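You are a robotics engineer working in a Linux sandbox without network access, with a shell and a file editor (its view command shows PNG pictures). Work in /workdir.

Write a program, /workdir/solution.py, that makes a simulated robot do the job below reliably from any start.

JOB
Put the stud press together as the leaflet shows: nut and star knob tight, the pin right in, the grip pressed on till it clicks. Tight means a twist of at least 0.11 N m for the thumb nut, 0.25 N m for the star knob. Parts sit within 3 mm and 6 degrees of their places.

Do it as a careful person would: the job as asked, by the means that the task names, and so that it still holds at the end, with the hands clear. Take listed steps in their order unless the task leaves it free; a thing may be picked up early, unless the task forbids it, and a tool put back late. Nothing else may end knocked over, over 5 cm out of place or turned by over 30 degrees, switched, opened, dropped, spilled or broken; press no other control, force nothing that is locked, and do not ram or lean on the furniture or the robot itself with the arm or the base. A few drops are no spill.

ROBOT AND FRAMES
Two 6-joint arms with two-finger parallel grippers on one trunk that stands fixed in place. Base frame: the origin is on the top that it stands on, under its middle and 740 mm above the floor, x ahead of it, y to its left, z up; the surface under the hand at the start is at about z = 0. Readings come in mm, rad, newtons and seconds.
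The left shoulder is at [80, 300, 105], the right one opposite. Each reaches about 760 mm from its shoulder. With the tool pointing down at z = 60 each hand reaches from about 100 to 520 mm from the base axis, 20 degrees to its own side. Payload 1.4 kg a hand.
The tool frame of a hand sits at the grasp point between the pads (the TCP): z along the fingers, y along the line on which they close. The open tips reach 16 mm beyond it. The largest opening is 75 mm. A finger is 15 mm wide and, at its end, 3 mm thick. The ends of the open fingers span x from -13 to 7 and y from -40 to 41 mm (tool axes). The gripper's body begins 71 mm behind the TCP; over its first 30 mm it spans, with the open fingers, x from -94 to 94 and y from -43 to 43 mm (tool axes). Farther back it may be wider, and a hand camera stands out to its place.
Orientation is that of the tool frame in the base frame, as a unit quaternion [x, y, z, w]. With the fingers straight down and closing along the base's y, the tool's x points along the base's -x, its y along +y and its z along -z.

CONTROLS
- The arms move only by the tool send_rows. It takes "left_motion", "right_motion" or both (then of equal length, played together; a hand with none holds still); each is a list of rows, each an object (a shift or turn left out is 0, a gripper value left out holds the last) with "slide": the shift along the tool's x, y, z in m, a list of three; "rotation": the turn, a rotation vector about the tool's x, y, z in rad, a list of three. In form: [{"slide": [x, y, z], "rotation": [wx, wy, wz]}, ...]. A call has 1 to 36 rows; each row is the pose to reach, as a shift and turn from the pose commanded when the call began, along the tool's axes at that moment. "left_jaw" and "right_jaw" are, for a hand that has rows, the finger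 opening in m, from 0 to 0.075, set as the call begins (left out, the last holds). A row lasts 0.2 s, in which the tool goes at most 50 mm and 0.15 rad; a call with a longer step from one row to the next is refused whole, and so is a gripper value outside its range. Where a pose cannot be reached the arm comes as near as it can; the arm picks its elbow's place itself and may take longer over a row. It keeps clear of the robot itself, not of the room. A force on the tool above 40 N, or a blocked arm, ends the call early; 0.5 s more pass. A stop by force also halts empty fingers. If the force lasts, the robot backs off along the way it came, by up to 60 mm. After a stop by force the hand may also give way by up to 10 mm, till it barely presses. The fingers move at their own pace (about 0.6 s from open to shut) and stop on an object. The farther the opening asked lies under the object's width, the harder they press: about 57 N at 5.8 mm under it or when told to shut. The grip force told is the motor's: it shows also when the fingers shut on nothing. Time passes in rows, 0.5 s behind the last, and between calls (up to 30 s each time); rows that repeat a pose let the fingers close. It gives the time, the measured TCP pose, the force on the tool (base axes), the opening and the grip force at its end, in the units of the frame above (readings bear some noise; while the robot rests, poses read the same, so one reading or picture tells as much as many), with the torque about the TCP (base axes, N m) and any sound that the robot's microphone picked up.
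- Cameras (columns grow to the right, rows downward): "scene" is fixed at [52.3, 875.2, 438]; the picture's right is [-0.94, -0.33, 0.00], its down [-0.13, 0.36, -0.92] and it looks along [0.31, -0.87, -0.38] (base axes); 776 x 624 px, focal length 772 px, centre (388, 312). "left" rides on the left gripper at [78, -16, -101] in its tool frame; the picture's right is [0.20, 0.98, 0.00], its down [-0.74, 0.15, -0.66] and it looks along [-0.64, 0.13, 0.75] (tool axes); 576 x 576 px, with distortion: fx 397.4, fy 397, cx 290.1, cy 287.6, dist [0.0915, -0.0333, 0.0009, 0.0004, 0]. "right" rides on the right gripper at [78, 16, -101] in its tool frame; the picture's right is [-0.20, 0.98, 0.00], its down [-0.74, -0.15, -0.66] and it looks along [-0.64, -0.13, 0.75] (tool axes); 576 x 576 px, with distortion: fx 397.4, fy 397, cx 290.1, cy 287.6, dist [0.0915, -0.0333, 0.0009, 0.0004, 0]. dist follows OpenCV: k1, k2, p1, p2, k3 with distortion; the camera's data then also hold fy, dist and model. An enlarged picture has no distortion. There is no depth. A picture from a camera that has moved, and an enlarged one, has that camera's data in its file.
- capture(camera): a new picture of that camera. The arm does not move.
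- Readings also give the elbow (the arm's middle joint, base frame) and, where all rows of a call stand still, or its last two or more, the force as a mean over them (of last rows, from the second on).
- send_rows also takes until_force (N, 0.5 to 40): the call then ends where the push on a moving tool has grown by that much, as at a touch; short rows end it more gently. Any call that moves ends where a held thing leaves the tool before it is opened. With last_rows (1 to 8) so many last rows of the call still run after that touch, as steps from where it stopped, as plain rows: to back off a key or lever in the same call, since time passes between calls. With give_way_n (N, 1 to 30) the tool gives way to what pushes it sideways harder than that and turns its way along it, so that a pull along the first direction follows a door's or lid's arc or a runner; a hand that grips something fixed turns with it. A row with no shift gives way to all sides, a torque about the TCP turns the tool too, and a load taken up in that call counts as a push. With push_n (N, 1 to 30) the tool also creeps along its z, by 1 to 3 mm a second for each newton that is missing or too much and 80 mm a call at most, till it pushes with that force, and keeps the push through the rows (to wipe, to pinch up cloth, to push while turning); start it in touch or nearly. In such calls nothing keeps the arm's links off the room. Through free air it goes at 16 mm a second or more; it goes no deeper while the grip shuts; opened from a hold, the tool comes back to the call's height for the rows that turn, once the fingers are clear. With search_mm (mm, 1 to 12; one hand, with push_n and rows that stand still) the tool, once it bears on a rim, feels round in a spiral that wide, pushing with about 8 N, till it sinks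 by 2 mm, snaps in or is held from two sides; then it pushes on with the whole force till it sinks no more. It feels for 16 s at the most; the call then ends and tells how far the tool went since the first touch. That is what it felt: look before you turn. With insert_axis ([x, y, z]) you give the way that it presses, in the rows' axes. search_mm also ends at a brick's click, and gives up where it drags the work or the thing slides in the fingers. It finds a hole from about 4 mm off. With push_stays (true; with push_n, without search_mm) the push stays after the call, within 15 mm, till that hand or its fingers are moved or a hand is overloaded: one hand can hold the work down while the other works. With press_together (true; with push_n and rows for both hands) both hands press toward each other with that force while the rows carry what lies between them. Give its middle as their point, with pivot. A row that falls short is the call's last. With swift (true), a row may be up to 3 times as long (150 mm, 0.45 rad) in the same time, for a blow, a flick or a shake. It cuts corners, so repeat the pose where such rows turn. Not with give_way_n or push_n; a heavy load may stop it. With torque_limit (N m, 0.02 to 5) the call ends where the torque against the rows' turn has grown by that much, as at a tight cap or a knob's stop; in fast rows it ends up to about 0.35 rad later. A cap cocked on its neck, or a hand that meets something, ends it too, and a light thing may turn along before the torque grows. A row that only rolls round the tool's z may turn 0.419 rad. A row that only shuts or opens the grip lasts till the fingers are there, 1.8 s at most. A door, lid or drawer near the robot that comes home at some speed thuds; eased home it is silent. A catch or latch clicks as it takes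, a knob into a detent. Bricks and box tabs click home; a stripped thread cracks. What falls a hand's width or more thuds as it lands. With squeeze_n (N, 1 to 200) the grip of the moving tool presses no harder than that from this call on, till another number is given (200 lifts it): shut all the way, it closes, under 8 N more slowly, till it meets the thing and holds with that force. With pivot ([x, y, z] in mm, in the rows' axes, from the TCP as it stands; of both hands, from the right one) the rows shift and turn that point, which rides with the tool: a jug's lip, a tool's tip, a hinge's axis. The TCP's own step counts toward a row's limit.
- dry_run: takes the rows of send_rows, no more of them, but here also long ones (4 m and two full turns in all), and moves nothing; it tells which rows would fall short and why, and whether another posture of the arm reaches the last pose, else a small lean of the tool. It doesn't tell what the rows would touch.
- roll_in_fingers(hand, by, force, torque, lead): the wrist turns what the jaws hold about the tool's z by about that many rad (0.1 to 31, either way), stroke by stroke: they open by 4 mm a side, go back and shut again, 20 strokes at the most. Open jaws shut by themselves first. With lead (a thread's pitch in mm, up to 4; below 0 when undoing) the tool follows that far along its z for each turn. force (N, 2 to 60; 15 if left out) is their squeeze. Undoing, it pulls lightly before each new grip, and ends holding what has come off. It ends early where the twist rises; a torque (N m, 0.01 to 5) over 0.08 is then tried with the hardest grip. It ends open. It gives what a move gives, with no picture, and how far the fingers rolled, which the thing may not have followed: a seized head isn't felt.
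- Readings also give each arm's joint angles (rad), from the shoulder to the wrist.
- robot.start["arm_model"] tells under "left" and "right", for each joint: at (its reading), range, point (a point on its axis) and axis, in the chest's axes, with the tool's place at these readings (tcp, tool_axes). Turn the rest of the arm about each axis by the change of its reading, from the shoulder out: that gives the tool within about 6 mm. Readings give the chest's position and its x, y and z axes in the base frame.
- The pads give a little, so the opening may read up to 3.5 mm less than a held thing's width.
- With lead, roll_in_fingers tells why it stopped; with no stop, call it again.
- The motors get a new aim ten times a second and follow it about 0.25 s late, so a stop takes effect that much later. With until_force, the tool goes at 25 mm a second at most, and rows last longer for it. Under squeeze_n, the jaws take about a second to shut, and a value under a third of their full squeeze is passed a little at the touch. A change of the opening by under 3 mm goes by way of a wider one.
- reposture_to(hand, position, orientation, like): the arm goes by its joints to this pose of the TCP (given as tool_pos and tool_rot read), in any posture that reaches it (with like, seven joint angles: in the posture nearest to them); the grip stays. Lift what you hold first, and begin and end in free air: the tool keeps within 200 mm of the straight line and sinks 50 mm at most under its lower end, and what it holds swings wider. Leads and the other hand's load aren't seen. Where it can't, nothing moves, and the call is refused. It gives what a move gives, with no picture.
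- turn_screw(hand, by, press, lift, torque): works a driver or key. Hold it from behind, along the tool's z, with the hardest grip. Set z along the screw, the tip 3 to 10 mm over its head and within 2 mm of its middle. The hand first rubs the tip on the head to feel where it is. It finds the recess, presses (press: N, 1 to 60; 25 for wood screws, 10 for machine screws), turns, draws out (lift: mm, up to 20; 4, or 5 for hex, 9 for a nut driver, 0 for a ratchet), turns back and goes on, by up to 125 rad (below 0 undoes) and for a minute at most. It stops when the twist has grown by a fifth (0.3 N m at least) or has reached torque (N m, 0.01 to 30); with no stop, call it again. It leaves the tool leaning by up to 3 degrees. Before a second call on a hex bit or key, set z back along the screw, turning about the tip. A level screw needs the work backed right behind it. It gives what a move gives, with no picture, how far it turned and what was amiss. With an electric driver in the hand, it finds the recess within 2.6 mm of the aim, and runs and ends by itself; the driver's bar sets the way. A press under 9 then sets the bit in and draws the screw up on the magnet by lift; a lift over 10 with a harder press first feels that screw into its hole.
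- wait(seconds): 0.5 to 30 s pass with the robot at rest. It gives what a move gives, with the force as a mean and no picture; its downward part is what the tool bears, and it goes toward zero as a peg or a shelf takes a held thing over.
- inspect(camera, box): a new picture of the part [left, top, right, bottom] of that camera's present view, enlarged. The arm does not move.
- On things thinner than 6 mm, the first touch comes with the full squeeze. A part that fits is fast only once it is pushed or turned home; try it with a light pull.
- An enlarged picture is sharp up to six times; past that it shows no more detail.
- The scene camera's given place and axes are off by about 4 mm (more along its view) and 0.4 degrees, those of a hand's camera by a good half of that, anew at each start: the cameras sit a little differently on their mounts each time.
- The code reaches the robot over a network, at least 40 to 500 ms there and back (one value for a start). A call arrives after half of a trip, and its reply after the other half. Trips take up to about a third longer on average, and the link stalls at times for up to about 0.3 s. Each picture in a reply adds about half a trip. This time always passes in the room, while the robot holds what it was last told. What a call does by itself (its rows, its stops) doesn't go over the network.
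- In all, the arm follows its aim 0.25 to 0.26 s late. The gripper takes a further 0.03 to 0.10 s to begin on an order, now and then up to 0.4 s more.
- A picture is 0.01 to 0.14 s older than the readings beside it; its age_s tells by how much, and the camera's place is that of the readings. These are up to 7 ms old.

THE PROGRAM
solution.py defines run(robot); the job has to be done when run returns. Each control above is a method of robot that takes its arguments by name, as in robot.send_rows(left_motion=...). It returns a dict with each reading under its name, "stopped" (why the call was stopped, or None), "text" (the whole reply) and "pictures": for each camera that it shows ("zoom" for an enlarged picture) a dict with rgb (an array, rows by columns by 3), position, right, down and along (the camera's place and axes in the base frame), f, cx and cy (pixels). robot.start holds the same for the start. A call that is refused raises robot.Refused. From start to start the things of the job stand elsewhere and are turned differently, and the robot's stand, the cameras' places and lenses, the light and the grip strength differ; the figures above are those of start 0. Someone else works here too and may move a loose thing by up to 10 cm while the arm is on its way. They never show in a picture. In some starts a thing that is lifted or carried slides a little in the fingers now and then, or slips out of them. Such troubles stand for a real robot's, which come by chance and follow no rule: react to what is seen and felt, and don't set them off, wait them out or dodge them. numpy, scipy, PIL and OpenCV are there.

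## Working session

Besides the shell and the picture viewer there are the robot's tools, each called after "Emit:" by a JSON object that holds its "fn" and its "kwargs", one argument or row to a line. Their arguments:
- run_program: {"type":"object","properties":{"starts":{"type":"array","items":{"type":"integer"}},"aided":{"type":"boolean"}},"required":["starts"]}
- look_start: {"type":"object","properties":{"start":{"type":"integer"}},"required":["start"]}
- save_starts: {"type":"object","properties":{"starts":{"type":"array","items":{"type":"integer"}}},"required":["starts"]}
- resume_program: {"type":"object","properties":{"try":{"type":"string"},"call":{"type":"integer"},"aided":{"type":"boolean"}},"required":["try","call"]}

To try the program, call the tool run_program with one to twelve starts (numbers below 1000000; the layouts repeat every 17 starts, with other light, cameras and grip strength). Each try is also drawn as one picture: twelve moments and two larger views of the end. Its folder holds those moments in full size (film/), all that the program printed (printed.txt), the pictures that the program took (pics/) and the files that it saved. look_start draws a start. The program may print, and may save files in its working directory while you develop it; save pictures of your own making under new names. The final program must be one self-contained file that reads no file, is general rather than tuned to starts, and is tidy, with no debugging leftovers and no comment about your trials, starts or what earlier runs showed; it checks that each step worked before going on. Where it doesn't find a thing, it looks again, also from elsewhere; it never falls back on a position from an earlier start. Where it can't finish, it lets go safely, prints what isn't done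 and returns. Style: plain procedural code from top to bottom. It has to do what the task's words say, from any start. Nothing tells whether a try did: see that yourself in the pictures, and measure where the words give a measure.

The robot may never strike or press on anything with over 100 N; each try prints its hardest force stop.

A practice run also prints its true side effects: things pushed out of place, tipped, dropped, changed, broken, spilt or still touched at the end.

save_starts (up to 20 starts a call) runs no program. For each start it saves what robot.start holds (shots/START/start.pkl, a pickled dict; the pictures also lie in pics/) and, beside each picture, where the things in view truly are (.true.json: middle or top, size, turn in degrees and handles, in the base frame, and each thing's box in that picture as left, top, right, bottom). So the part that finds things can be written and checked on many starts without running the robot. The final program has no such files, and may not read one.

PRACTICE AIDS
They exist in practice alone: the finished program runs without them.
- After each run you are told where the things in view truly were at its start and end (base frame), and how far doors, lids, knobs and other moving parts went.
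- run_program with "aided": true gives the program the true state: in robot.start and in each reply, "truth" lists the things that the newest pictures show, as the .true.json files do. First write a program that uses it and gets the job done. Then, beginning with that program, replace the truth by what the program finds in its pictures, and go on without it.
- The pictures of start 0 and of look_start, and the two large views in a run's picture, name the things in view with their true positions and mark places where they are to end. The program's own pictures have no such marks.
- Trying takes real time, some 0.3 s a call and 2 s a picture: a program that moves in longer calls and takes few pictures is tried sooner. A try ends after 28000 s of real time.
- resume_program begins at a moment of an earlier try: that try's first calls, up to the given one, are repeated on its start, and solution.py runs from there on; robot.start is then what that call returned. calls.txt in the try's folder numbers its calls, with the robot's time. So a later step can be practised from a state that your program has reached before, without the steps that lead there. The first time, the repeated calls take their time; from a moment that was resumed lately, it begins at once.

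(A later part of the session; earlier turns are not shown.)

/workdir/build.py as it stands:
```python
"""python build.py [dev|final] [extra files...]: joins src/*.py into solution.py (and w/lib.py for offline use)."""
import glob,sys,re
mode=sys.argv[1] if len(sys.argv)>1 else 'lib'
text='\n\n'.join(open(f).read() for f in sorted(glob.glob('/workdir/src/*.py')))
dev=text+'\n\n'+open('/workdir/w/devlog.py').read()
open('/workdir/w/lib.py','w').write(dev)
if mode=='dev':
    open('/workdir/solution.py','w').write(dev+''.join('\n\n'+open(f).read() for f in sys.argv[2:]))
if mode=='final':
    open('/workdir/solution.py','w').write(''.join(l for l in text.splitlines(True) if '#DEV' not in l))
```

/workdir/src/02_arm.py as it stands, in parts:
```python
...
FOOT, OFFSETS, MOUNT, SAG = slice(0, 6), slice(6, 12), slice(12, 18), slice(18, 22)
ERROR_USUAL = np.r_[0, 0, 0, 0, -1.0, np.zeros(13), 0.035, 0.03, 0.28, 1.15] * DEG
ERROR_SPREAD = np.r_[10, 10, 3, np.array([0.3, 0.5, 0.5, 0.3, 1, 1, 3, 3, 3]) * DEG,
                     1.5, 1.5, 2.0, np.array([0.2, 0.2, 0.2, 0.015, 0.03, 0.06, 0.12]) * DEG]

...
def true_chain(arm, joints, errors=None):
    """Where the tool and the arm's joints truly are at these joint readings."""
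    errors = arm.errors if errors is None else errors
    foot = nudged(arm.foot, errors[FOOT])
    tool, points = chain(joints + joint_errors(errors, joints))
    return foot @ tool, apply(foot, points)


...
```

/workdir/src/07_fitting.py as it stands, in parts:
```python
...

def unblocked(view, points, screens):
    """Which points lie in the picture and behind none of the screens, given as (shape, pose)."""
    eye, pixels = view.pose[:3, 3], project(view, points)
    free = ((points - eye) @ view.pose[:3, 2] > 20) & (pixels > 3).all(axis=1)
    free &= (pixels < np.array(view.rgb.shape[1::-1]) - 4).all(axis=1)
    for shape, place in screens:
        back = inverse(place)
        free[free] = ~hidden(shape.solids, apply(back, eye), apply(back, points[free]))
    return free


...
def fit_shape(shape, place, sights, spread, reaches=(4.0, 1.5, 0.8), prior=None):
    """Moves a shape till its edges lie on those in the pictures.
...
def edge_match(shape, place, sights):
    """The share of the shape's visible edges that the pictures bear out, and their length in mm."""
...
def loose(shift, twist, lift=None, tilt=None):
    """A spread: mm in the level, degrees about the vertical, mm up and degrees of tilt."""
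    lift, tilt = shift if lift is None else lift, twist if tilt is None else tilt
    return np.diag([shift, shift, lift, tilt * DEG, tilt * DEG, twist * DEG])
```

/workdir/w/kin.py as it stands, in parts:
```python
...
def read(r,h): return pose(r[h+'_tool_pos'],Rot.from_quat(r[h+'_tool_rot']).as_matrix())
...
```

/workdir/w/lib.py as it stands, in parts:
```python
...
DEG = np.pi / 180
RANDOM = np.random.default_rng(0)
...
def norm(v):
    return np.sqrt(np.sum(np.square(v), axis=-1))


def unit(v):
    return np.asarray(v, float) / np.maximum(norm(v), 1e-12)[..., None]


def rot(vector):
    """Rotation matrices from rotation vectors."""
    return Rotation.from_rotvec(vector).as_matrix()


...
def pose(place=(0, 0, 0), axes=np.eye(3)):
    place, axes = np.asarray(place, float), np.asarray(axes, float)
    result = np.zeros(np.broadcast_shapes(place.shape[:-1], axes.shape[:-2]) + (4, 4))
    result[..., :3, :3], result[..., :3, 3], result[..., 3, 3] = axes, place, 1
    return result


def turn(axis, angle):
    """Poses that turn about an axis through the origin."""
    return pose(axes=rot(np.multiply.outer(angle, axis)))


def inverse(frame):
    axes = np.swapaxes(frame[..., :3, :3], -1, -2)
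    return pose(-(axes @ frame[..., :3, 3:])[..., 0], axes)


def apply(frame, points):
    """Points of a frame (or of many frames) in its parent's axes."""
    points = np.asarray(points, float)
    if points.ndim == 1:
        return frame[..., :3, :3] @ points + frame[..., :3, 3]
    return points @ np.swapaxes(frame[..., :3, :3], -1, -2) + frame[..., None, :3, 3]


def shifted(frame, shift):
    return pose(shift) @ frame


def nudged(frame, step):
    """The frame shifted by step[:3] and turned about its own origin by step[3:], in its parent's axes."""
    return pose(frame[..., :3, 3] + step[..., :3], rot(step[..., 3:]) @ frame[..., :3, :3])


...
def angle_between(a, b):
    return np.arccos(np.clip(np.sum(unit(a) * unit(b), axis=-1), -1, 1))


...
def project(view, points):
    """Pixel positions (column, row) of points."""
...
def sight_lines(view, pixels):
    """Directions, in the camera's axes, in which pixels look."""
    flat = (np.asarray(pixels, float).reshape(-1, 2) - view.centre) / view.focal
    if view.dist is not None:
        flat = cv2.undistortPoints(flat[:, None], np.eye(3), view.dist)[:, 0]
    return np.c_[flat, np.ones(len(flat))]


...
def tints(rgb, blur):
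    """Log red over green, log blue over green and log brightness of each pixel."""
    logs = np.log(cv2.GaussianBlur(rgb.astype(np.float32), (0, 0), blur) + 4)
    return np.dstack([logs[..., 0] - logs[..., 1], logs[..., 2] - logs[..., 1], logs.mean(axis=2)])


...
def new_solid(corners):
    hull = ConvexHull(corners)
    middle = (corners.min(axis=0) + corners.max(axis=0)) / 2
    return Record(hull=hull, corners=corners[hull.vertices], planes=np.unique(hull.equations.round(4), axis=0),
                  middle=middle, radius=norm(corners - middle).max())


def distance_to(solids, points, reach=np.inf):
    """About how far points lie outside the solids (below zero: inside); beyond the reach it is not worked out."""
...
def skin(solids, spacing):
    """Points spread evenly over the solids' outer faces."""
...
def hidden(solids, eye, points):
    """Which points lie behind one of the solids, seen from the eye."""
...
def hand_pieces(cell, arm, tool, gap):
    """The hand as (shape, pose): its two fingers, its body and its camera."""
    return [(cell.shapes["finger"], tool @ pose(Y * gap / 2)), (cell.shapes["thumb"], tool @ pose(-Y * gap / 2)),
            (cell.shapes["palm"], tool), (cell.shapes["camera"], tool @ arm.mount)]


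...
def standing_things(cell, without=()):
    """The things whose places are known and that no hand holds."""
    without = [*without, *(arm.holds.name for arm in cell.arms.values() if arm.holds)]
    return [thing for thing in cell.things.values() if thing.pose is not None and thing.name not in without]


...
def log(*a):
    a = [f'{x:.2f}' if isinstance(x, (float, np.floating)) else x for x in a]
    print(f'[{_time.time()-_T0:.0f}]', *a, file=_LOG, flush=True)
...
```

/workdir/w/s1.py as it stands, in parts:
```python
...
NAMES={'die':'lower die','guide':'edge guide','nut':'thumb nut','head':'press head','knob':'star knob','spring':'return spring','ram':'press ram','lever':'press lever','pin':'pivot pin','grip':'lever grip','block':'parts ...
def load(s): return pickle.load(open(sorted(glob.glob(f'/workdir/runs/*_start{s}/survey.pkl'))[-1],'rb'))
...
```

View /workdir/w/m.png

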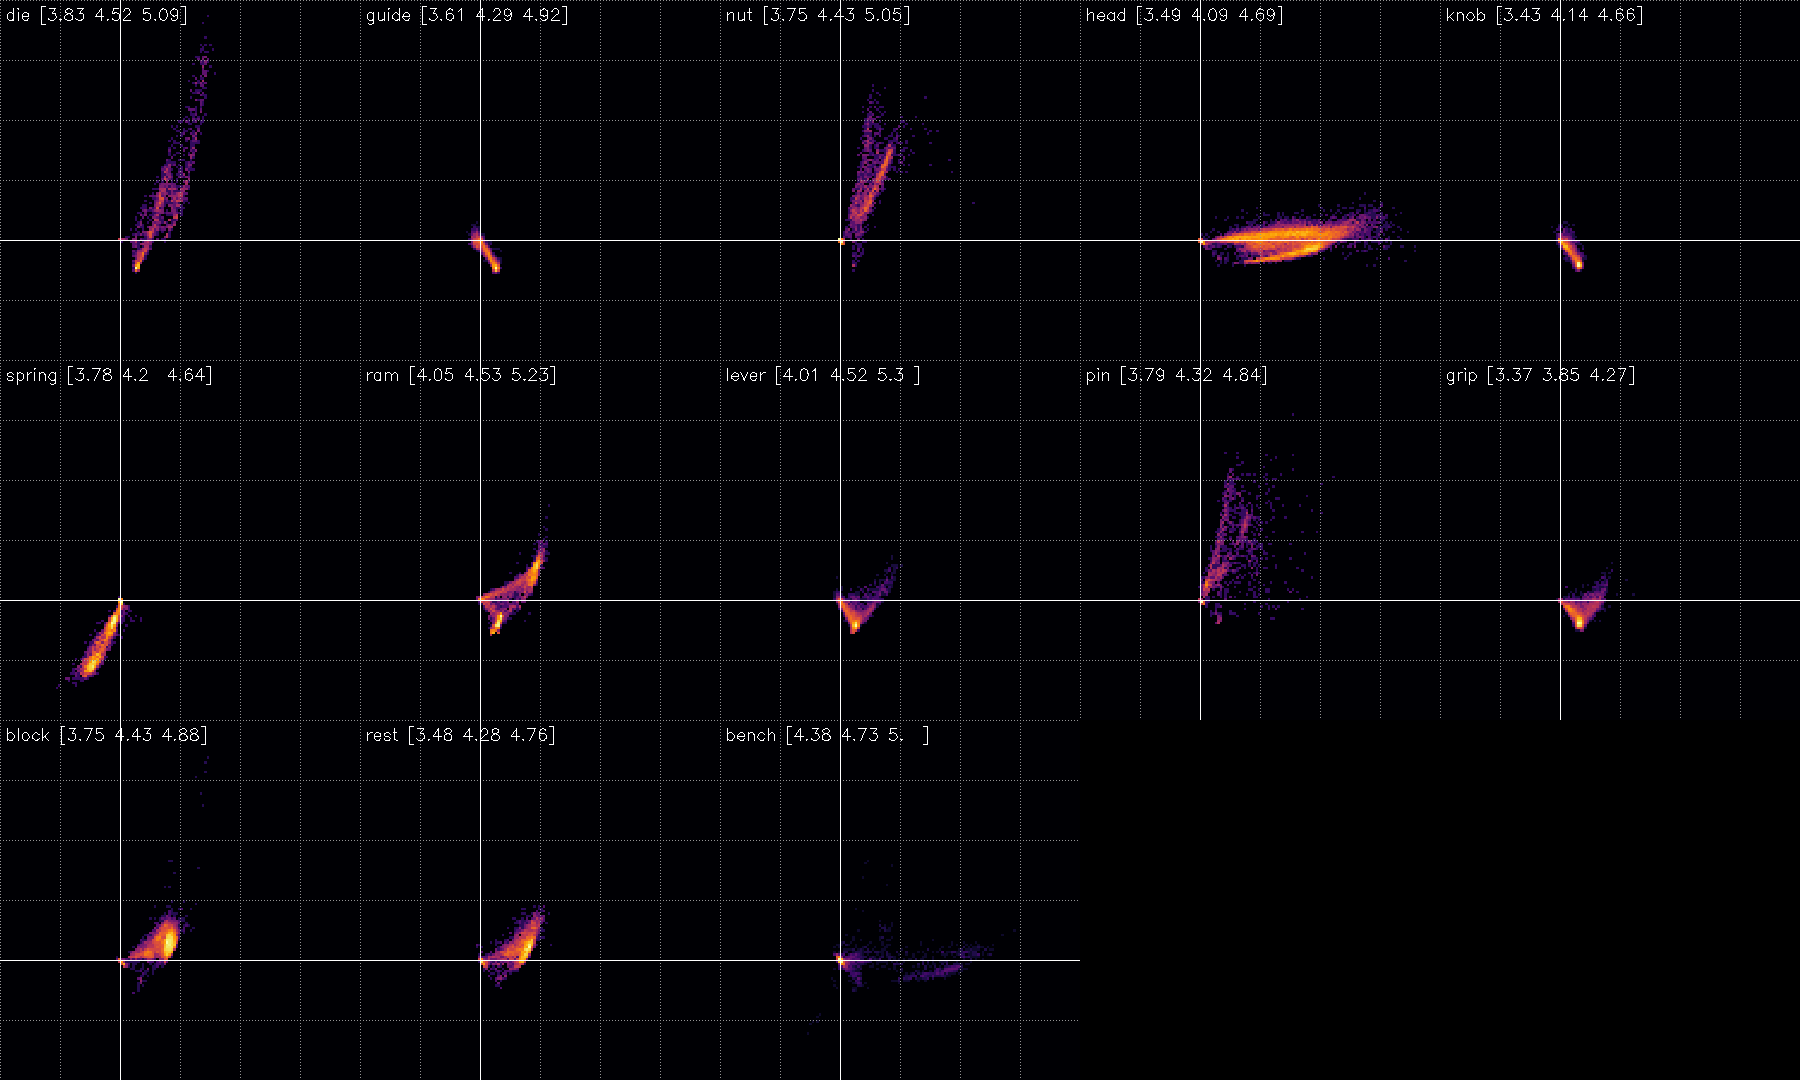

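```bash
cd /workdir && grep -B2 -A1 short runs/006_start0/log.txt | cut -c1-200 | tail -3; grep -n "^\[" runs/006_start0/log.txt | grep -v "left \[\|right \[" | cut -c1-100; python3 - <<'E'
import pickle,numpy as np
for s in (0,2,3,5):
    S=pickle.load(open(f'shots/{s}/start.pkl','rb'))
    for h in ('left','right'): print(s,h,S['arm_model'][h]['range'])
E
python3 - <<'E'
p='/workdir/src/02_arm.py'; s=open(p).read()
s=s.replace("0.035, 0.03, 0.28, 1.15]","0.05, 0.07, 0.23, 0.87]").replace("0.015, 0.03, 0.06, 0.12]","0.015, 0.02, 0.05, 0.1]")
open(p,'w').write(s)
p='/workdir/src/06_parts.py'; s=open(p).read()
s+='''

UNSEEN, BENCH, GREY, RED, WOOD, BRASS, BLUE = range(7)
ROUND = 24

# Each thing's colour, how many turns about its z leave it the same, and how high its holder may lift it.
THINGS = {"base": (RED, 1, 0), "head": (RED, 1, 0), "block": (WOOD, 2, 0), "rest": (WOOD, 1, 0),
          "lever": (GREY, 1, 9), "grip": (GREY, ROUND, 11.5), "ram": (GREY, ROUND, 4), "knob": (GREY, 5, 0),
          "guide": (GREY, 1, 0), "spring": (BLUE, ROUND, 0), "nut": (BRASS, ROUND, 0), "die": (BRASS, ROUND, 26),
          "pin": (BRASS, ROUND, 6)}


def upright(down):
    """The turn that brings a direction to point straight down."""
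    axis = np.cross(down, -Z)
    return pose(axes=rot(unit(axis if norm(axis) > 1e-6 else X) * angle_between(down, -Z)))


def resting_poses(shape, symmetry):
    """The ways in which a shape can lie on a level surface, its middle over the origin."""
    planes, found = new_solid(shape.corners).planes, []
    for *down, offset in planes[np.argsort(planes[:, 2])]:
        down = np.array(down)
        height = -offset - down @ shape.middle
        steady = np.max(planes[:, :3] @ (shape.middle + height * down) + planes[:, 3]) < 0.002
        alike = apply(turn(Z, np.arange(symmetry) * 2 * np.pi / symmetry), down)
        if steady and all(angle_between(alike, -place[2, :3]).min() > 12 * DEG for place in found):
            found.append(pose(Z * height) @ upright(down) @ pose(-shape.middle))
    return found


def new_thing(name, shape):
    colour, symmetry, lift = THINGS[name]
    rests = resting_poses(shape, symmetry)
    return Record(name=name, shape=shape, colour=colour, lift=lift, pose=None, fitted=False,
                  turns=turn(Z, np.arange(symmetry) * 2 * np.pi / symmetry),
                  rests=rests[:1] if name in ("base", "block", "rest") else rests)
'''
open(p,'w').write(s)
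E
cat > src/09_finding.py <<'E'
# ---------------------------------------------------------------- finding things

GRID = 3.0
WORKSPACE = np.array([[-60, -520, 0], [620, 560, 165]])


def colour_map(cell, view):
    """Which of the known colours each pixel has; what the hands hide is unseen."""
    tint = tints(view.rgb, 1.0)
    red, blue = np.moveaxis(tint[..., :2] - cell.bench[view.camera], -1, 0)
    hue, strength = np.arctan2(blue, red) / DEG, np.hypot(red, blue)
    dark = tint[..., 2] < np.median(np.r_[tint[strength < 0.06, 2], 4.7]) - 0.75
    colours = np.select([(strength < 0.09) & dark, strength < 0.09, abs(hue) > 150, hue > 92, hue > 28,
                         (hue > 0) | (red > 0.62) & (hue > -25), hue > -47], [UNSEEN, BENCH, UNSEEN, BLUE, GREY, RED, WOOD], BRASS)
    size = len(colours) // 8
    rays = sight_lines(view, np.indices((size, size)).T * 8 + 3.5)
    free = unblocked(view, apply(view.pose, 500 * rays), view.screens, -1).reshape(size, size).astype(np.uint8)
    return colours.astype(np.uint8) * cv2.resize(cv2.erode(free, np.ones((3, 3))), colours.shape, interpolation=cv2.INTER_NEAREST)


def count_colours(views, maps, points):
    """For each point, how many views show each colour in its direction."""
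    counts = np.zeros((len(points), 7), np.uint8)
    for view, colours in zip(views, maps):
        local = (points - view.pose[:3, 3]) @ view.pose[:3, :3]
        ahead = np.flatnonzero(np.maximum(abs(local[:, 0]), abs(local[:, 1])) < 0.72 * local[:, 2])
        column, row = np.clip(np.rint(project(view, points[ahead])).astype(int), -1, len(colours)).T + 1
        counts[ahead, np.pad(colours, 1)[row, column]] += 1
    return counts


def colour_volume(cell, views, region):
    """For each cell of a region, the share of the views that show each colour there."""
    maps = [colour_map(cell, view) for view in views]
    plain = [cv2.erode((colours == BENCH).astype(np.uint8), np.ones((11, 11))) for colours in maps]
    size = np.ceil((region[1] - region[0]) / (3 * GRID)).astype(int)
    coarse = region[0] + (np.indices(size).reshape(3, -1).T + 0.5) * 3 * GRID
    doubtful = (count_colours(views, plain, coarse)[:, BENCH] < 4) & count_colours(views, maps, coarse)[:, GREY:].any(axis=1)
    cells = np.argwhere(np.kron(doubtful.reshape(size), np.ones((3, 3, 3), bool)))
    counts = count_colours(views, maps, region[0] + (cells + 0.5) * GRID)
    shares = np.zeros((7, *3 * size), np.float16)
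    shares[BENCH] = 1
    shares[:, *cells.T] = counts.T / (counts[:, BENCH:].sum(axis=1) + 1.0)
    return Record(corner=region[0], shares=shares)


def values_at(volume, field, points):
    cells = np.clip((points - volume.corner) / GRID, 0, np.array(field.shape) - 1).astype(int)
    return field[cells[..., 0], cells[..., 1], cells[..., 2]]


def unexplained(things, points, margin):
    """Which points lie farther than the margin from all of these things."""
    free = np.ones(len(points), bool)
    for thing in things:
        free &= distance_to(thing.shape.solids, apply(inverse(thing.pose), points), margin) >= margin
    return free


def colour_field(cell, volume, thing):
    """High where the volume holds something of the thing's colour that is not another known thing."""
    shares = volume.shares
    field = shares[thing.colour].astype(np.float32)
    if thing.name == "ram":
        field = field + 0.6 * shares[WOOD] + 0.4 * shares[BENCH]
    field = np.maximum(field - shares[BENCH], -0.25)
    cells = np.argwhere(field > 0)
    taken = ~unexplained(standing_things(cell, [thing.name]), volume.corner + (cells + 0.5) * GRID, 2.0)
    field[*cells[taken].T] = 0
    return field


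def likely_poses(volume, field, thing, lifts, count):
    """The poses in which the thing best fills its colour's field and leaves it empty all round, with their scores."""
    shape = thing.shape

    def score(places, points=250):
        core, halo = [apply(places, cloud[:points]) for cloud in (shape.core, shape.halo)]
        around = np.maximum(values_at(volume, field, halo), 0) * (halo[..., 2] > 0)
        return values_at(volume, field, core).mean(axis=1) - 1.3 * around.mean(axis=1)

    step, trials = 2 if shape.radius > 35 else 1, []
    for rest in [shifted(rest, Z * lift) for rest in thing.rests for lift in lifts]:
        low, high = np.percentile(apply(rest, shape.core)[:, 2] - volume.corner[2], [10, 95]) // GRID
        layer = field[:, :, int(low):int(high) + 1].max(axis=2, initial=0) > 0.25
        layer = ndimage.maximum_filter(layer, 3) & (ndimage.uniform_filter(layer * 1.0, int(shape.radius) + 6) < 0.8)
        spots = volume.corner[:2] + (step * np.argwhere(layer[::step, ::step]) + 0.5) * GRID
        span = 2 * np.pi / (len(thing.turns) if abs(rest[2, 2]) > 0.99 else 1)
        for yaw in np.arange(0, span - 0.01, min(0.35, 9 / shape.radius)):
            places = pose(np.c_[spots, np.zeros(len(spots))]) @ (turn(Z, yaw) @ rest)
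            trials.append(places[np.argsort(-score(places, 30))[:max(12, int(100 / span))]])
    trials, found = np.concatenate(trials), []
    trials = trials[np.argsort(-score(trials))]
    while len(trials) and len(found) < count:
        best = trials[0]
        axis = Z if len(thing.turns) > 1 else X
        alike = norm(apply(trials, shape.middle) - apply(best, shape.middle)) < 6 + 0.15 * shape.radius
        alike &= (angle_between(trials[:, :3, :3] @ axis, best[:3, :3] @ axis) < 0.5) & (trials[:, 2, :3] @ best[2, :3] > 0.95)
        trials = trials[~alike]
        for scatter in (3.0, 2.0, 1.0):
            steps = RANDOM.normal(size=(80, 6)) * scatter * np.array([1, 1, 0, 0, 0, 1.3 / shape.radius])
            places = np.r_[[best], nudged(best @ pose(shape.middle), steps) @ pose(-shape.middle)]
            best = places[score(places).argmax()]
        found.append((score(best[None])[0], best))
    return found


def sights_of(cell, thing, views):
    """Each view with what may hide the thing in it."""
    others = [(other.shape, other.pose) for other in standing_things(cell, [thing.name])]
    return [(view, view.screens + others) for view in views]


def fit_resting(thing, place, sights, reaches):
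    """Fits a thing as lying level and, if that leaves doubt, as lying anyhow. Gives the match and the pose."""
    level = fit_shape(thing.shape, place, sights, loose(4, 8, 0.3, 0.03), reaches)
    match = edge_match(thing.shape, level, sights)[0]
    if len(thing.rests) > 1:
        tilted = fit_shape(thing.shape, level, sights, loose(4, 8), reaches)
        return max((match, level), (edge_match(thing.shape, tilted, sights)[0] - 0.04, tilted), key=lambda pair: pair[0])
    return match, level


def hunt(cell, thing, views, volume, lifts):
    """Looks for a thing in the views and notes its pose, or None."""
    thing.pose, results = None, []
    guesses = likely_poses(volume, colour_field(cell, volume, thing), thing, lifts, 7)
    for filling, place in guesses:
        if filling < max(0.12, 0.6 * guesses[0][0]):
            continue
        points = apply(place, thing.shape.skin[::len(thing.shape.skin) // 30])
        worth = [(unblocked(view, points, screens).mean() / norm(view.pose[:3, 3] - points[0]), k)
                 for k, (view, screens) in enumerate(sights_of(cell, thing, views))]
        sights = sights_of(cell, thing, [views[k] for _, k in sorted(worth)[-6:]])
        match, place = fit_resting(thing, place, sights, (3.5, 1.5))
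        results.append((match + 0.5 * filling, match, place))
    log('hunt', thing.name, [(round(float(r[0]), 2), round(float(r[1]), 2), *apply(r[2], thing.shape.middle).astype(int).tolist(), round(float(r[2][2, 2]), 2)) for r in sorted(results, key=lambda r: -r[0])[:4]])  #DEV
    total, match, place = max(results, key=lambda result: result[0], default=(0, 0, None))
    if total > 0.52 and match > 0.33:
        thing.pose = place


def note_clutter(cell, volume):
    """Keeps, as points, whatever stands on the bench and is not one of the known things."""
    solid = ndimage.binary_opening(volume.shares[BENCH] < 0.08, np.ones((3, 3, 1)))
    cells = np.argwhere(solid)
    solid[*cells[~unexplained(standing_things(cell), volume.corner + (cells + 0.5) * GRID, 22.0)].T] = False
    solid = np.logical_and.accumulate(ndimage.binary_opening(solid, np.ones((5, 5, 1))), axis=2)
    cells = np.argwhere(solid & ~ndimage.binary_erosion(solid, border_value=1))
    cell.clutter = volume.corner + (cells + 0.5) * GRID
E
python3 - <<'E'
p='/workdir/src/07_fitting.py'; s=open(p).read()
s=s.replace("def unblocked(view, points, screens):","def unblocked(view, points, screens, border=3):").replace("(pixels > 3)","(pixels > border)").replace("[1::-1]) - 4).all","[1::-1]) - 1 - border).all")
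s=s.replace('''        back = inverse(place)
        free[free] = ~hidden(shape.solids, apply(back, eye), apply(back, points[free]))
''','''        near = free & (norm(np.cross(apply(place, shape.bounds.mean(axis=0)) - eye, ways)) < shape.radius)
        if near.any():
            back = inverse(place)
            free[near] = ~hidden(shape.solids, apply(back, eye), apply(back, points[near]))
''').replace("    for shape, place in screens:\n        near","    ways = unit(points - eye)\n    for shape, place in screens:\n        near")
open(p,'w').write(s)
E
python3 build.py; cd w; cat > s3.py <<'E'
import os; os.environ['OPENBLAS_NUM_THREADS']='1'
from s1 import *
SH=pickle.load(open('SH.pkl','rb'))
for s in map(int,sys.argv[1:]):
    cell,views,sv,truth=load(s); cell.shapes=SH; cell.things={n:new_thing(n,SH[n]) for n in THINGS}
    if s==0: print({n:len(t.rests) for n,t in cell.things.items()})
    for v in views: a=cell.arms[v.camera]; v.screens=hand_pieces(cell,a,true_chain(a,v.joints)[0],v.gap)[:3]
    log('start',s); vol=colour_volume(cell,views,WORKSPACE)
    for t in cell.things.values(): hunt(cell,t,views,vol,{0,t.lift})
    note_clutter(cell,vol)
    d={n:apply(t.pose,t.shape.bounds.mean(0))-truth[NAMES[n]]['centre'] for n,t in cell.things.items() if n in NAMES and t.pose is not None}
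    m=np.median(list(d.values()),axis=0); log('RESULT',s,m,len(cell.clutter),{n:(d[n]-m).round(1) if n in d else None for n in NAMES if n not in d or norm(d[n]-m)>2})
    pickle.dump(cell,open(f'cell{s}.pkl','wb'))
E
python3 s3.py 0 3 > o1.txt 2>&1 & python3 s3.py 2 8 > o2.txt 2>&1; wait; cat o1.txt o2.txt
```

```text
right_elbow: [113.0, -282.1, 367.1]
right hand out of reach, approached as far as the arm can: row 9 (row 9: joint 4 at its end (1 is at the shoulder); short by 11.0 mm and 0.017 rad)
right joints allow a turn about the tool's z of: [0.175, 0.0]
33:[77] t: 149.7
58:[93] calib 4239 0.47 0.86 0.61 2.23 36
59:[110] calib 5334 0.21 0.97 0.75 2.14 33
60:[128] calib 6782 0.16 0.98 0.77 2.40 43
61:[128] True
0 left [[-2.58309, 3.01942], [-1.53589, 2.05949], [0.0, 0.0], [0.03491, 3.05433], [-1.53589, 1.53589], [0.03491, 3.10669], [-2.05949, 2.05949]]
0 right [[-2.58309, 3.01942], [-1.53589, 2.05949], [0.0, 0.0], [0.03491, 3.05433], [-1.53589, 1.53589], [0.03491, 3.10669], [-2.05949, 2.05949]]
2 left [[-2.58309, 3.01942], [-1.53589, 2.05949], [0.0, 0.0], [0.03491, 3.05433], [-1.53589, 1.53589], [0.03491, 3.10669], [-2.05949, 2.05949]]
2 right [[-2.58309, 3.01942], [-1.53589, 2.05949], [0.0, 0.0], [0.03491, 3.05433], [-1.53589, 1.53589], [0.03491, 3.10669], [-2.05949, 2.05949]]
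3 left [[-2.58309, 3.01942], [-1.53589, 2.05949], [0.0, 0.0], [0.03491, 3.05433], [-1.53589, 1.53589], [0.03491, 3.10669], [-2.05949, 2.05949]]
3 right [[-2.58309, 3.01942], [-1.53589, 2.05949], [0.0, 0.0], [0.03491, 3.05433], [-1.53589, 1.53589], [0.03491, 3.10669], [-2.05949, 2.05949]]
5 left [[-2.58309, 3.01942], [-1.53589, 2.05949], [0.0, 0.0], [0.03491, 3.05433], [-1.53589, 1.53589], [0.03491, 3.10669], [-2.05949, 2.05949]]
5 right [[-2.58309, 3.01942], [-1.53589, 2.05949], [0.0, 0.0], [0.03491, 3.05433], [-1.53589, 1.53589], [0.03491, 3.10669], [-2.05949, 2.05949]]
{'base': 1, 'head': 5, 'block': 1, 'rest': 1, 'lever': 9, 'grip': 3, 'ram': 3, 'knob': 5, 'guide': 5, 'spring': 3, 'nut': 4, 'die': 4, 'pin': 3}
[0] start 0
[8] hunt base [(0.79, 0.58, 337, 107, 27, 1.0), (0.39, 0.19, 335, 79, 27, 1.0), (0.38, 0.2, 337, 92, 27, 1.0), (0.33, 0.15, 338, 95, 25, 1.0)]
[12] hunt head [(0.61, 0.39, 427, -68, 25, 1.0), (0.52, 0.26, 433, -69, 20, 0.0), (0.49, 0.24, 432, -67, 20, 0.0), (0.49, 0.23, 426, -75, 20, 0.0)]
[12] hunt block [(1.02, 0.79, 418, 308, 17, 1.0), (0.99, 0.76, 418, 308, 17, 1.0), (0.74, 0.54, 419, 300, 17, 1.0), (0.42, 0.24, 424, 308, 17, 1.0)]
[13] hunt rest [(0.68, 0.47, 266, -171, 6, 1.0), (0.5, 0.32, 262, -173, 6, 1.0), (0.46, 0.28, 251, -173, 5, 1.0), (0.34, 0.2, 289, -173, 4, 1.0)]
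[28] hunt lever [(0.54, 0.3, 236, -181, 17, -1.0), (0.52, 0.33, 521, 163, 14, -0.92), (0.51, 0.29, 235, -180, 20, 0.96), (0.49, 0.29, 238, -179, 20, 0.96)]
[30] hunt grip [(0.82, 0.54, 296, -165, 22, 0.0), (0.78, 0.51, 296, -166, 21, -0.0), (0.63, 0.4, 233, -143, 17, -0.04), (0.57, 0.38, 529, 238, 10, 0.0)]
[34] hunt ram [(0.55, 0.38, 525, 137, 9, 0.05), (0.53, 0.37, 525, 151, 9, 0.05), (0.52, 0.34, 522, 110, 10, 0.05), (0.43, 0.28, 246, -232, 9, 0.05)]
[40] hunt knob [(1.0, 0.61, 203, 158, 13, 1.0), (0.7, 0.32, 204, 159, 16, -0.0), (0.68, 0.31, 203, 158, 16, -0.0), (0.68, 0.3, 205, 158, 16, -0.0)]
[46] hunt guide [(0.92, 0.63, 322, 410, 6, 1.0), (0.63, 0.4, 323, 410, 8, -0.91), (0.43, 0.23, 35, -211, 9, 0.0), (0.42, 0.21, 22, -229, 8, -0.0)]
[47] hunt spring [(0.9, 0.51, 325, 312, 12, -1.0), (0.89, 0.51, 325, 312, 12, 1.0), (0.65, 0.31, 324, 310, 10, -0.0), (0.63, 0.29, 326, 317, 7, 0.09)]
[48] hunt nut [(0.85, 0.51, 322, 225, 14, 1.0), (0.61, 0.32, 323, 227, 13, 0.29), (0.59, 0.31, 324, 228, 10, 0.29), (0.58, 0.3, 322, 226, 14, 0.28)]
[49] hunt die [(0.58, 0.3, 453, 95, 35, -0.0), (0.57, 0.3, 453, 99, 34, -0.0), (0.56, 0.27, 456, 99, 34, -0.0), (0.56, 0.27, 455, 96, 34, -0.0)]
[49] hunt pin [(0.96, 0.61, 454, 98, 28, 1.0)]
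[51] RESULT 0 [-13.54  -4.78  -0.38] 34529 {'die': None, 'head': array([-5.6,  4.2,  0.7]), 'ram': array([ 107. , -179.9,  -48.8]), 'lever': None, 'grip': array([-2.1,  2.2, -0.2]), 'rest': array([-3.1, -0.3,  0.4])}
[51] start 3
[59] hunt base [(0.45, 0.26, 300, -75, 25, 1.0), (0.45, 0.27, 300, -96, 26, 1.0), (0.34, 0.15, 296, -99, 27, 1.0), (0.32, 0.14, 297, -119, 25, 1.0)]
[64] hunt head [(0.56, 0.34, 233, -175, 25, 1.0), (0.48, 0.24, 225, -169, 21, -0.0), (0.47, 0.23, 223, -166, 19, -0.0), (0.45, 0.21, 227, -172, 21, 0.0)]
[65] hunt block [(0.93, 0.66, 286, 73, 18, 1.0), (0.77, 0.53, 287, 78, 17, 1.0), (0.74, 0.51, 283, 58, 17, 1.0), (0.54, 0.28, 228, 428, 20, 1.0)]
[65] hunt rest [(0.61, 0.41, 210, -367, 6, 1.0), (0.51, 0.36, 203, -373, 6, 1.0), (0.46, 0.28, 224, -362, 6, 1.0), (0.4, 0.26, 195, -375, 6, 1.0)]
[84] hunt lever [(0.58, 0.36, 467, 129, 12, 0.96), (0.55, 0.33, 467, 137, 14, -0.96), (0.55, 0.34, 463, 92, 13, -0.96), (0.54, 0.33, 459, 4, 1, -0.93)]
[87] hunt grip [(0.81, 0.55, 236, -351, 22, 0.0), (0.81, 0.56, 236, -353, 22, -0.0), (0.8, 0.55, 236, -353, 22, -0.0), (0.59, 0.36, 193, -392, 18, -0.0)]
[91] hunt ram [(0.38, 0.23, 198, -418, 11, 0.05), (0.37, 0.24, 85, 291, 6, 0.05), (0.37, 0.22, 203, -428, 12, -0.01), (0.37, 0.21, 209, -432, 14, 0.06)]
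[97] hunt knob [(0.87, 0.51, 170, 7, 14, 1.0), (0.64, 0.28, 170, 8, 16, 0.0), (0.64, 0.27, 171, 7, 16, 0.0), (0.63, 0.28, 171, 8, 16, 0.0)]
[106] hunt guide [(0.94, 0.61, 168, 137, 6, 1.0), (0.62, 0.38, 170, 137, 8, -0.91), (0.5, 0.26, 171, 141, 10, -0.0), (0.45, 0.24, 48, 213, 9, -0.0)]
[107] hunt spring [(0.86, 0.49, 338, 248, 11, -1.0), (0.85, 0.48, 338, 248, 12, 1.0), (0.71, 0.35, 341, 251, 8, 0.0), (0.7, 0.35, 341, 251, 9, 0.0)]
[108] hunt nut [(0.83, 0.52, 107, -110, 14, 1.0), (0.59, 0.33, 217, 48, 9, 0.29), (0.58, 0.29, 107, -111, 13, 0.13), (0.57, 0.28, 108, -113, 12, 0.29)]
[110] hunt die [(0.65, 0.38, 214, 48, 8, -0.0), (0.59, 0.31, 215, 51, 7, -0.0), (0.55, 0.29, 216, 53, 7, -0.0), (0.51, 0.26, 211, 49, 8, -0.0)]
[111] hunt pin [(0.47, 0.3, 231, 437, 14, 0.12), (0.43, 0.28, 327, 392, 14, 0.12), (0.42, 0.26, 221, 434, 14, 0.12), (0.4, 0.25, 231, 444, 8, 0.12)]
[112] RESULT 3 [-2.38 -0.59 -0.55] 46588 {'die': array([-78.6, -68.2, -28.4]), 'head': array([  4.5, -10.9,   1.1]), 'ram': None, 'lever': array([278.1, 523.3,  -5.1]), 'pin': None, 'grip': array([-1. ,  2.9, -0.3])}
[0] start 2
[8] hunt base [(0.56, 0.36, 341, 19, 27, 1.0), (0.46, 0.28, 341, 4, 28, 1.0), (0.4, 0.2, 340, -6, 27, 1.0), (0.36, 0.18, 339, 11, 27, 1.0)]
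[12] hunt head [(0.58, 0.32, 470, 42, 18, -0.0), (0.51, 0.29, 469, 42, 19, -0.0), (0.5, 0.24, 459, 40, 19, 0.02), (0.49, 0.25, 460, 38, 18, 0.0)]
[13] hunt block [(0.99, 0.73, 365, 198, 17, 1.0), (0.99, 0.73, 365, 198, 17, 1.0), (0.81, 0.58, 365, 191, 18, 1.0), (0.49, 0.28, 270, 529, 18, 1.0)]
[13] hunt rest [(0.67, 0.46, 362, -231, 6, 1.0), (0.46, 0.3, 364, -232, 5, 1.0), (0.42, 0.26, 376, -225, 6, 1.0), (0.41, 0.24, 376, -225, 5, 1.0)]
[29] hunt lever [(0.66, 0.47, 338, -250, 18, 0.01), (0.57, 0.38, 521, 103, 13, -0.97), (0.54, 0.32, 334, -251, 22, 0.99), (0.52, 0.31, 335, -251, 13, -0.99)]
[32] hunt grip [(0.85, 0.58, 389, -216, 22, -0.0), (0.84, 0.58, 389, -216, 22, -0.0), (0.82, 0.55, 389, -215, 22, -0.0), (0.81, 0.55, 389, -215, 22, -0.0)]
[36] hunt ram [(0.51, 0.36, 525, 36, 9, 0.06), (0.47, 0.34, 523, 48, 13, 0.05), (0.46, 0.31, 353, -280, 9, 0.05), (0.45, 0.27, 349, -266, 8, 0.05)]
[41] hunt knob [(0.89, 0.51, 285, -130, 13, 1.0), (0.68, 0.3, 284, -130, 16, -0.0), (0.64, 0.27, 286, -130, 16, -0.0), (0.64, 0.27, 285, -130, 17, -0.0)]
[47] hunt guide [(1.02, 0.66, 205, -102, 6, 1.0), (1.01, 0.66, 205, -102, 6, 1.0), (0.64, 0.38, 207, -103, 4, -0.96), (0.5, 0.26, 207, -99, 9, -0.0)]
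[48] hunt spring [(0.94, 0.54, 288, 267, 12, -1.0), (0.91, 0.52, 288, 267, 12, 1.0), (0.68, 0.31, 288, 267, 8, -0.0), (0.68, 0.31, 288, 268, 8, -0.0)]
[49] hunt nut [(0.86, 0.52, 212, 73, 14, 1.0), (0.55, 0.29, 213, 73, 11, -0.0), (0.54, 0.28, 214, 73, 9, -0.0), (0.52, 0.25, 213, 72, 11, -0.0)]
[50] hunt die [(0.42, 0.24, 350, 96, 36, 0.48), (0.42, 0.26, 350, 91, 36, 0.0), (0.42, 0.24, 349, 90, 36, 0.48), (0.41, 0.24, 349, 94, 36, 0.24)]
[51] hunt pin [(0.8, 0.58, 348, 93, 35, 1.0), (0.53, 0.37, 281, 567, 6, 0.12), (0.48, 0.32, 277, 561, 7, 0.12), (0.48, 0.32, 278, 563, 6, 0.12)]
[53] RESULT 2 [-9.7  -0.88 -0.4 ] 41836 {'die': None, 'head': None, 'knob': array([ 3.1, -0.1, -0.8]), 'ram': None, 'lever': array([-5. , -3.1,  2.6])}
[53] start 8
[61] hunt base [(0.78, 0.57, 290, 112, 27, 1.0), (0.41, 0.21, 289, 93, 28, 1.0), (0.38, 0.21, 291, 92, 27, 1.0), (0.33, 0.15, 286, 124, 27, 1.0)]
[65] hunt head [(0.5, 0.25, 320, -254, 18, -0.0), (0.49, 0.26, 316, -251, 19, -0.02), (0.48, 0.27, 342, -262, 25, 1.0), (0.46, 0.23, 337, -255, 18, -0.0)]
[66] hunt block [(0.97, 0.74, 408, 230, 18, 1.0), (0.76, 0.54, 408, 226, 17, 1.0), (0.72, 0.53, 410, 249, 18, 1.0), (0.65, 0.49, 411, 257, 18, 1.0)]
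[66] hunt rest [(0.71, 0.5, 134, -98, 6, 1.0), (0.54, 0.32, 151, -95, 5, 1.0), (0.53, 0.35, 135, -99, 5, 1.0), (0.47, 0.31, 115, -103, 6, 1.0)]
[85] hunt lever [(0.58, 0.34, 105, -109, 25, -0.93), (0.57, 0.37, 474, 239, 12, 0.96), (0.56, 0.35, 475, 250, 12, -0.97), (0.51, 0.29, 108, -110, 23, -0.97)]
[88] hunt grip [(0.92, 0.64, 163, -90, 22, -0.0), (0.87, 0.59, 164, -91, 22, 0.0), (0.84, 0.61, 163, -91, 22, -0.0), (0.62, 0.45, 483, 289, 10, -0.0)]
[92] hunt ram [(0.59, 0.41, 476, 190, 7, 0.05), (0.56, 0.4, 476, 206, 8, 0.05), (0.54, 0.38, 476, 217, 8, 0.05), (0.5, 0.31, 475, 173, 7, 0.05)]
[99] hunt knob [(0.97, 0.6, 180, 130, 13, 1.0), (0.68, 0.31, 181, 130, 16, -0.0), (0.67, 0.31, 179, 131, 16, -0.0), (0.66, 0.3, 179, 131, 17, -0.0)]
[107] hunt guide [(0.94, 0.72, 450, 384, 6, 1.0), (0.55, 0.37, 107, -104, 6, 1.0), (0.47, 0.28, 475, -69, 4, 0.98), (0.46, 0.27, 106, -107, 9, 0.15)]
[109] hunt spring [(0.84, 0.48, 218, 32, 11, 1.0), (0.83, 0.45, 218, 32, 11, -1.0), (0.59, 0.29, 216, 33, 8, -0.0), (0.59, 0.28, 217, 34, 7, -0.0)]
[110] hunt nut [(0.93, 0.58, 163, 257, 15, 1.0), (0.55, 0.27, 161, 260, 11, 0.29), (0.53, 0.24, 162, 258, 9, 0.29), (0.53, 0.25, 162, 255, 8, 0.29)]
[112] hunt die [(0.5, 0.28, 378, 192, 39, 0.48), (0.46, 0.24, 379, 192, 39, 0.48), (0.46, 0.26, 377, 195, 38, 0.48), (0.45, 0.25, 377, 196, 39, 0.48)]
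[112] hunt pin [(0.89, 0.56, 376, 194, 34, 1.0), (0.78, 0.53, 377, 194, 33, 1.0)]
[115] RESULT 8 [-10.93  -1.09  -0.36] 37579 {'die': None, 'guide': array([-1.8,  2.4,  0.1]), 'head': None, 'knob': array([ 2.6, -0.3, -0.7]), 'ram': array([ 66.3, -47.3, -50. ]), 'lever': array([-2.9, -0. , 10.6])}
```

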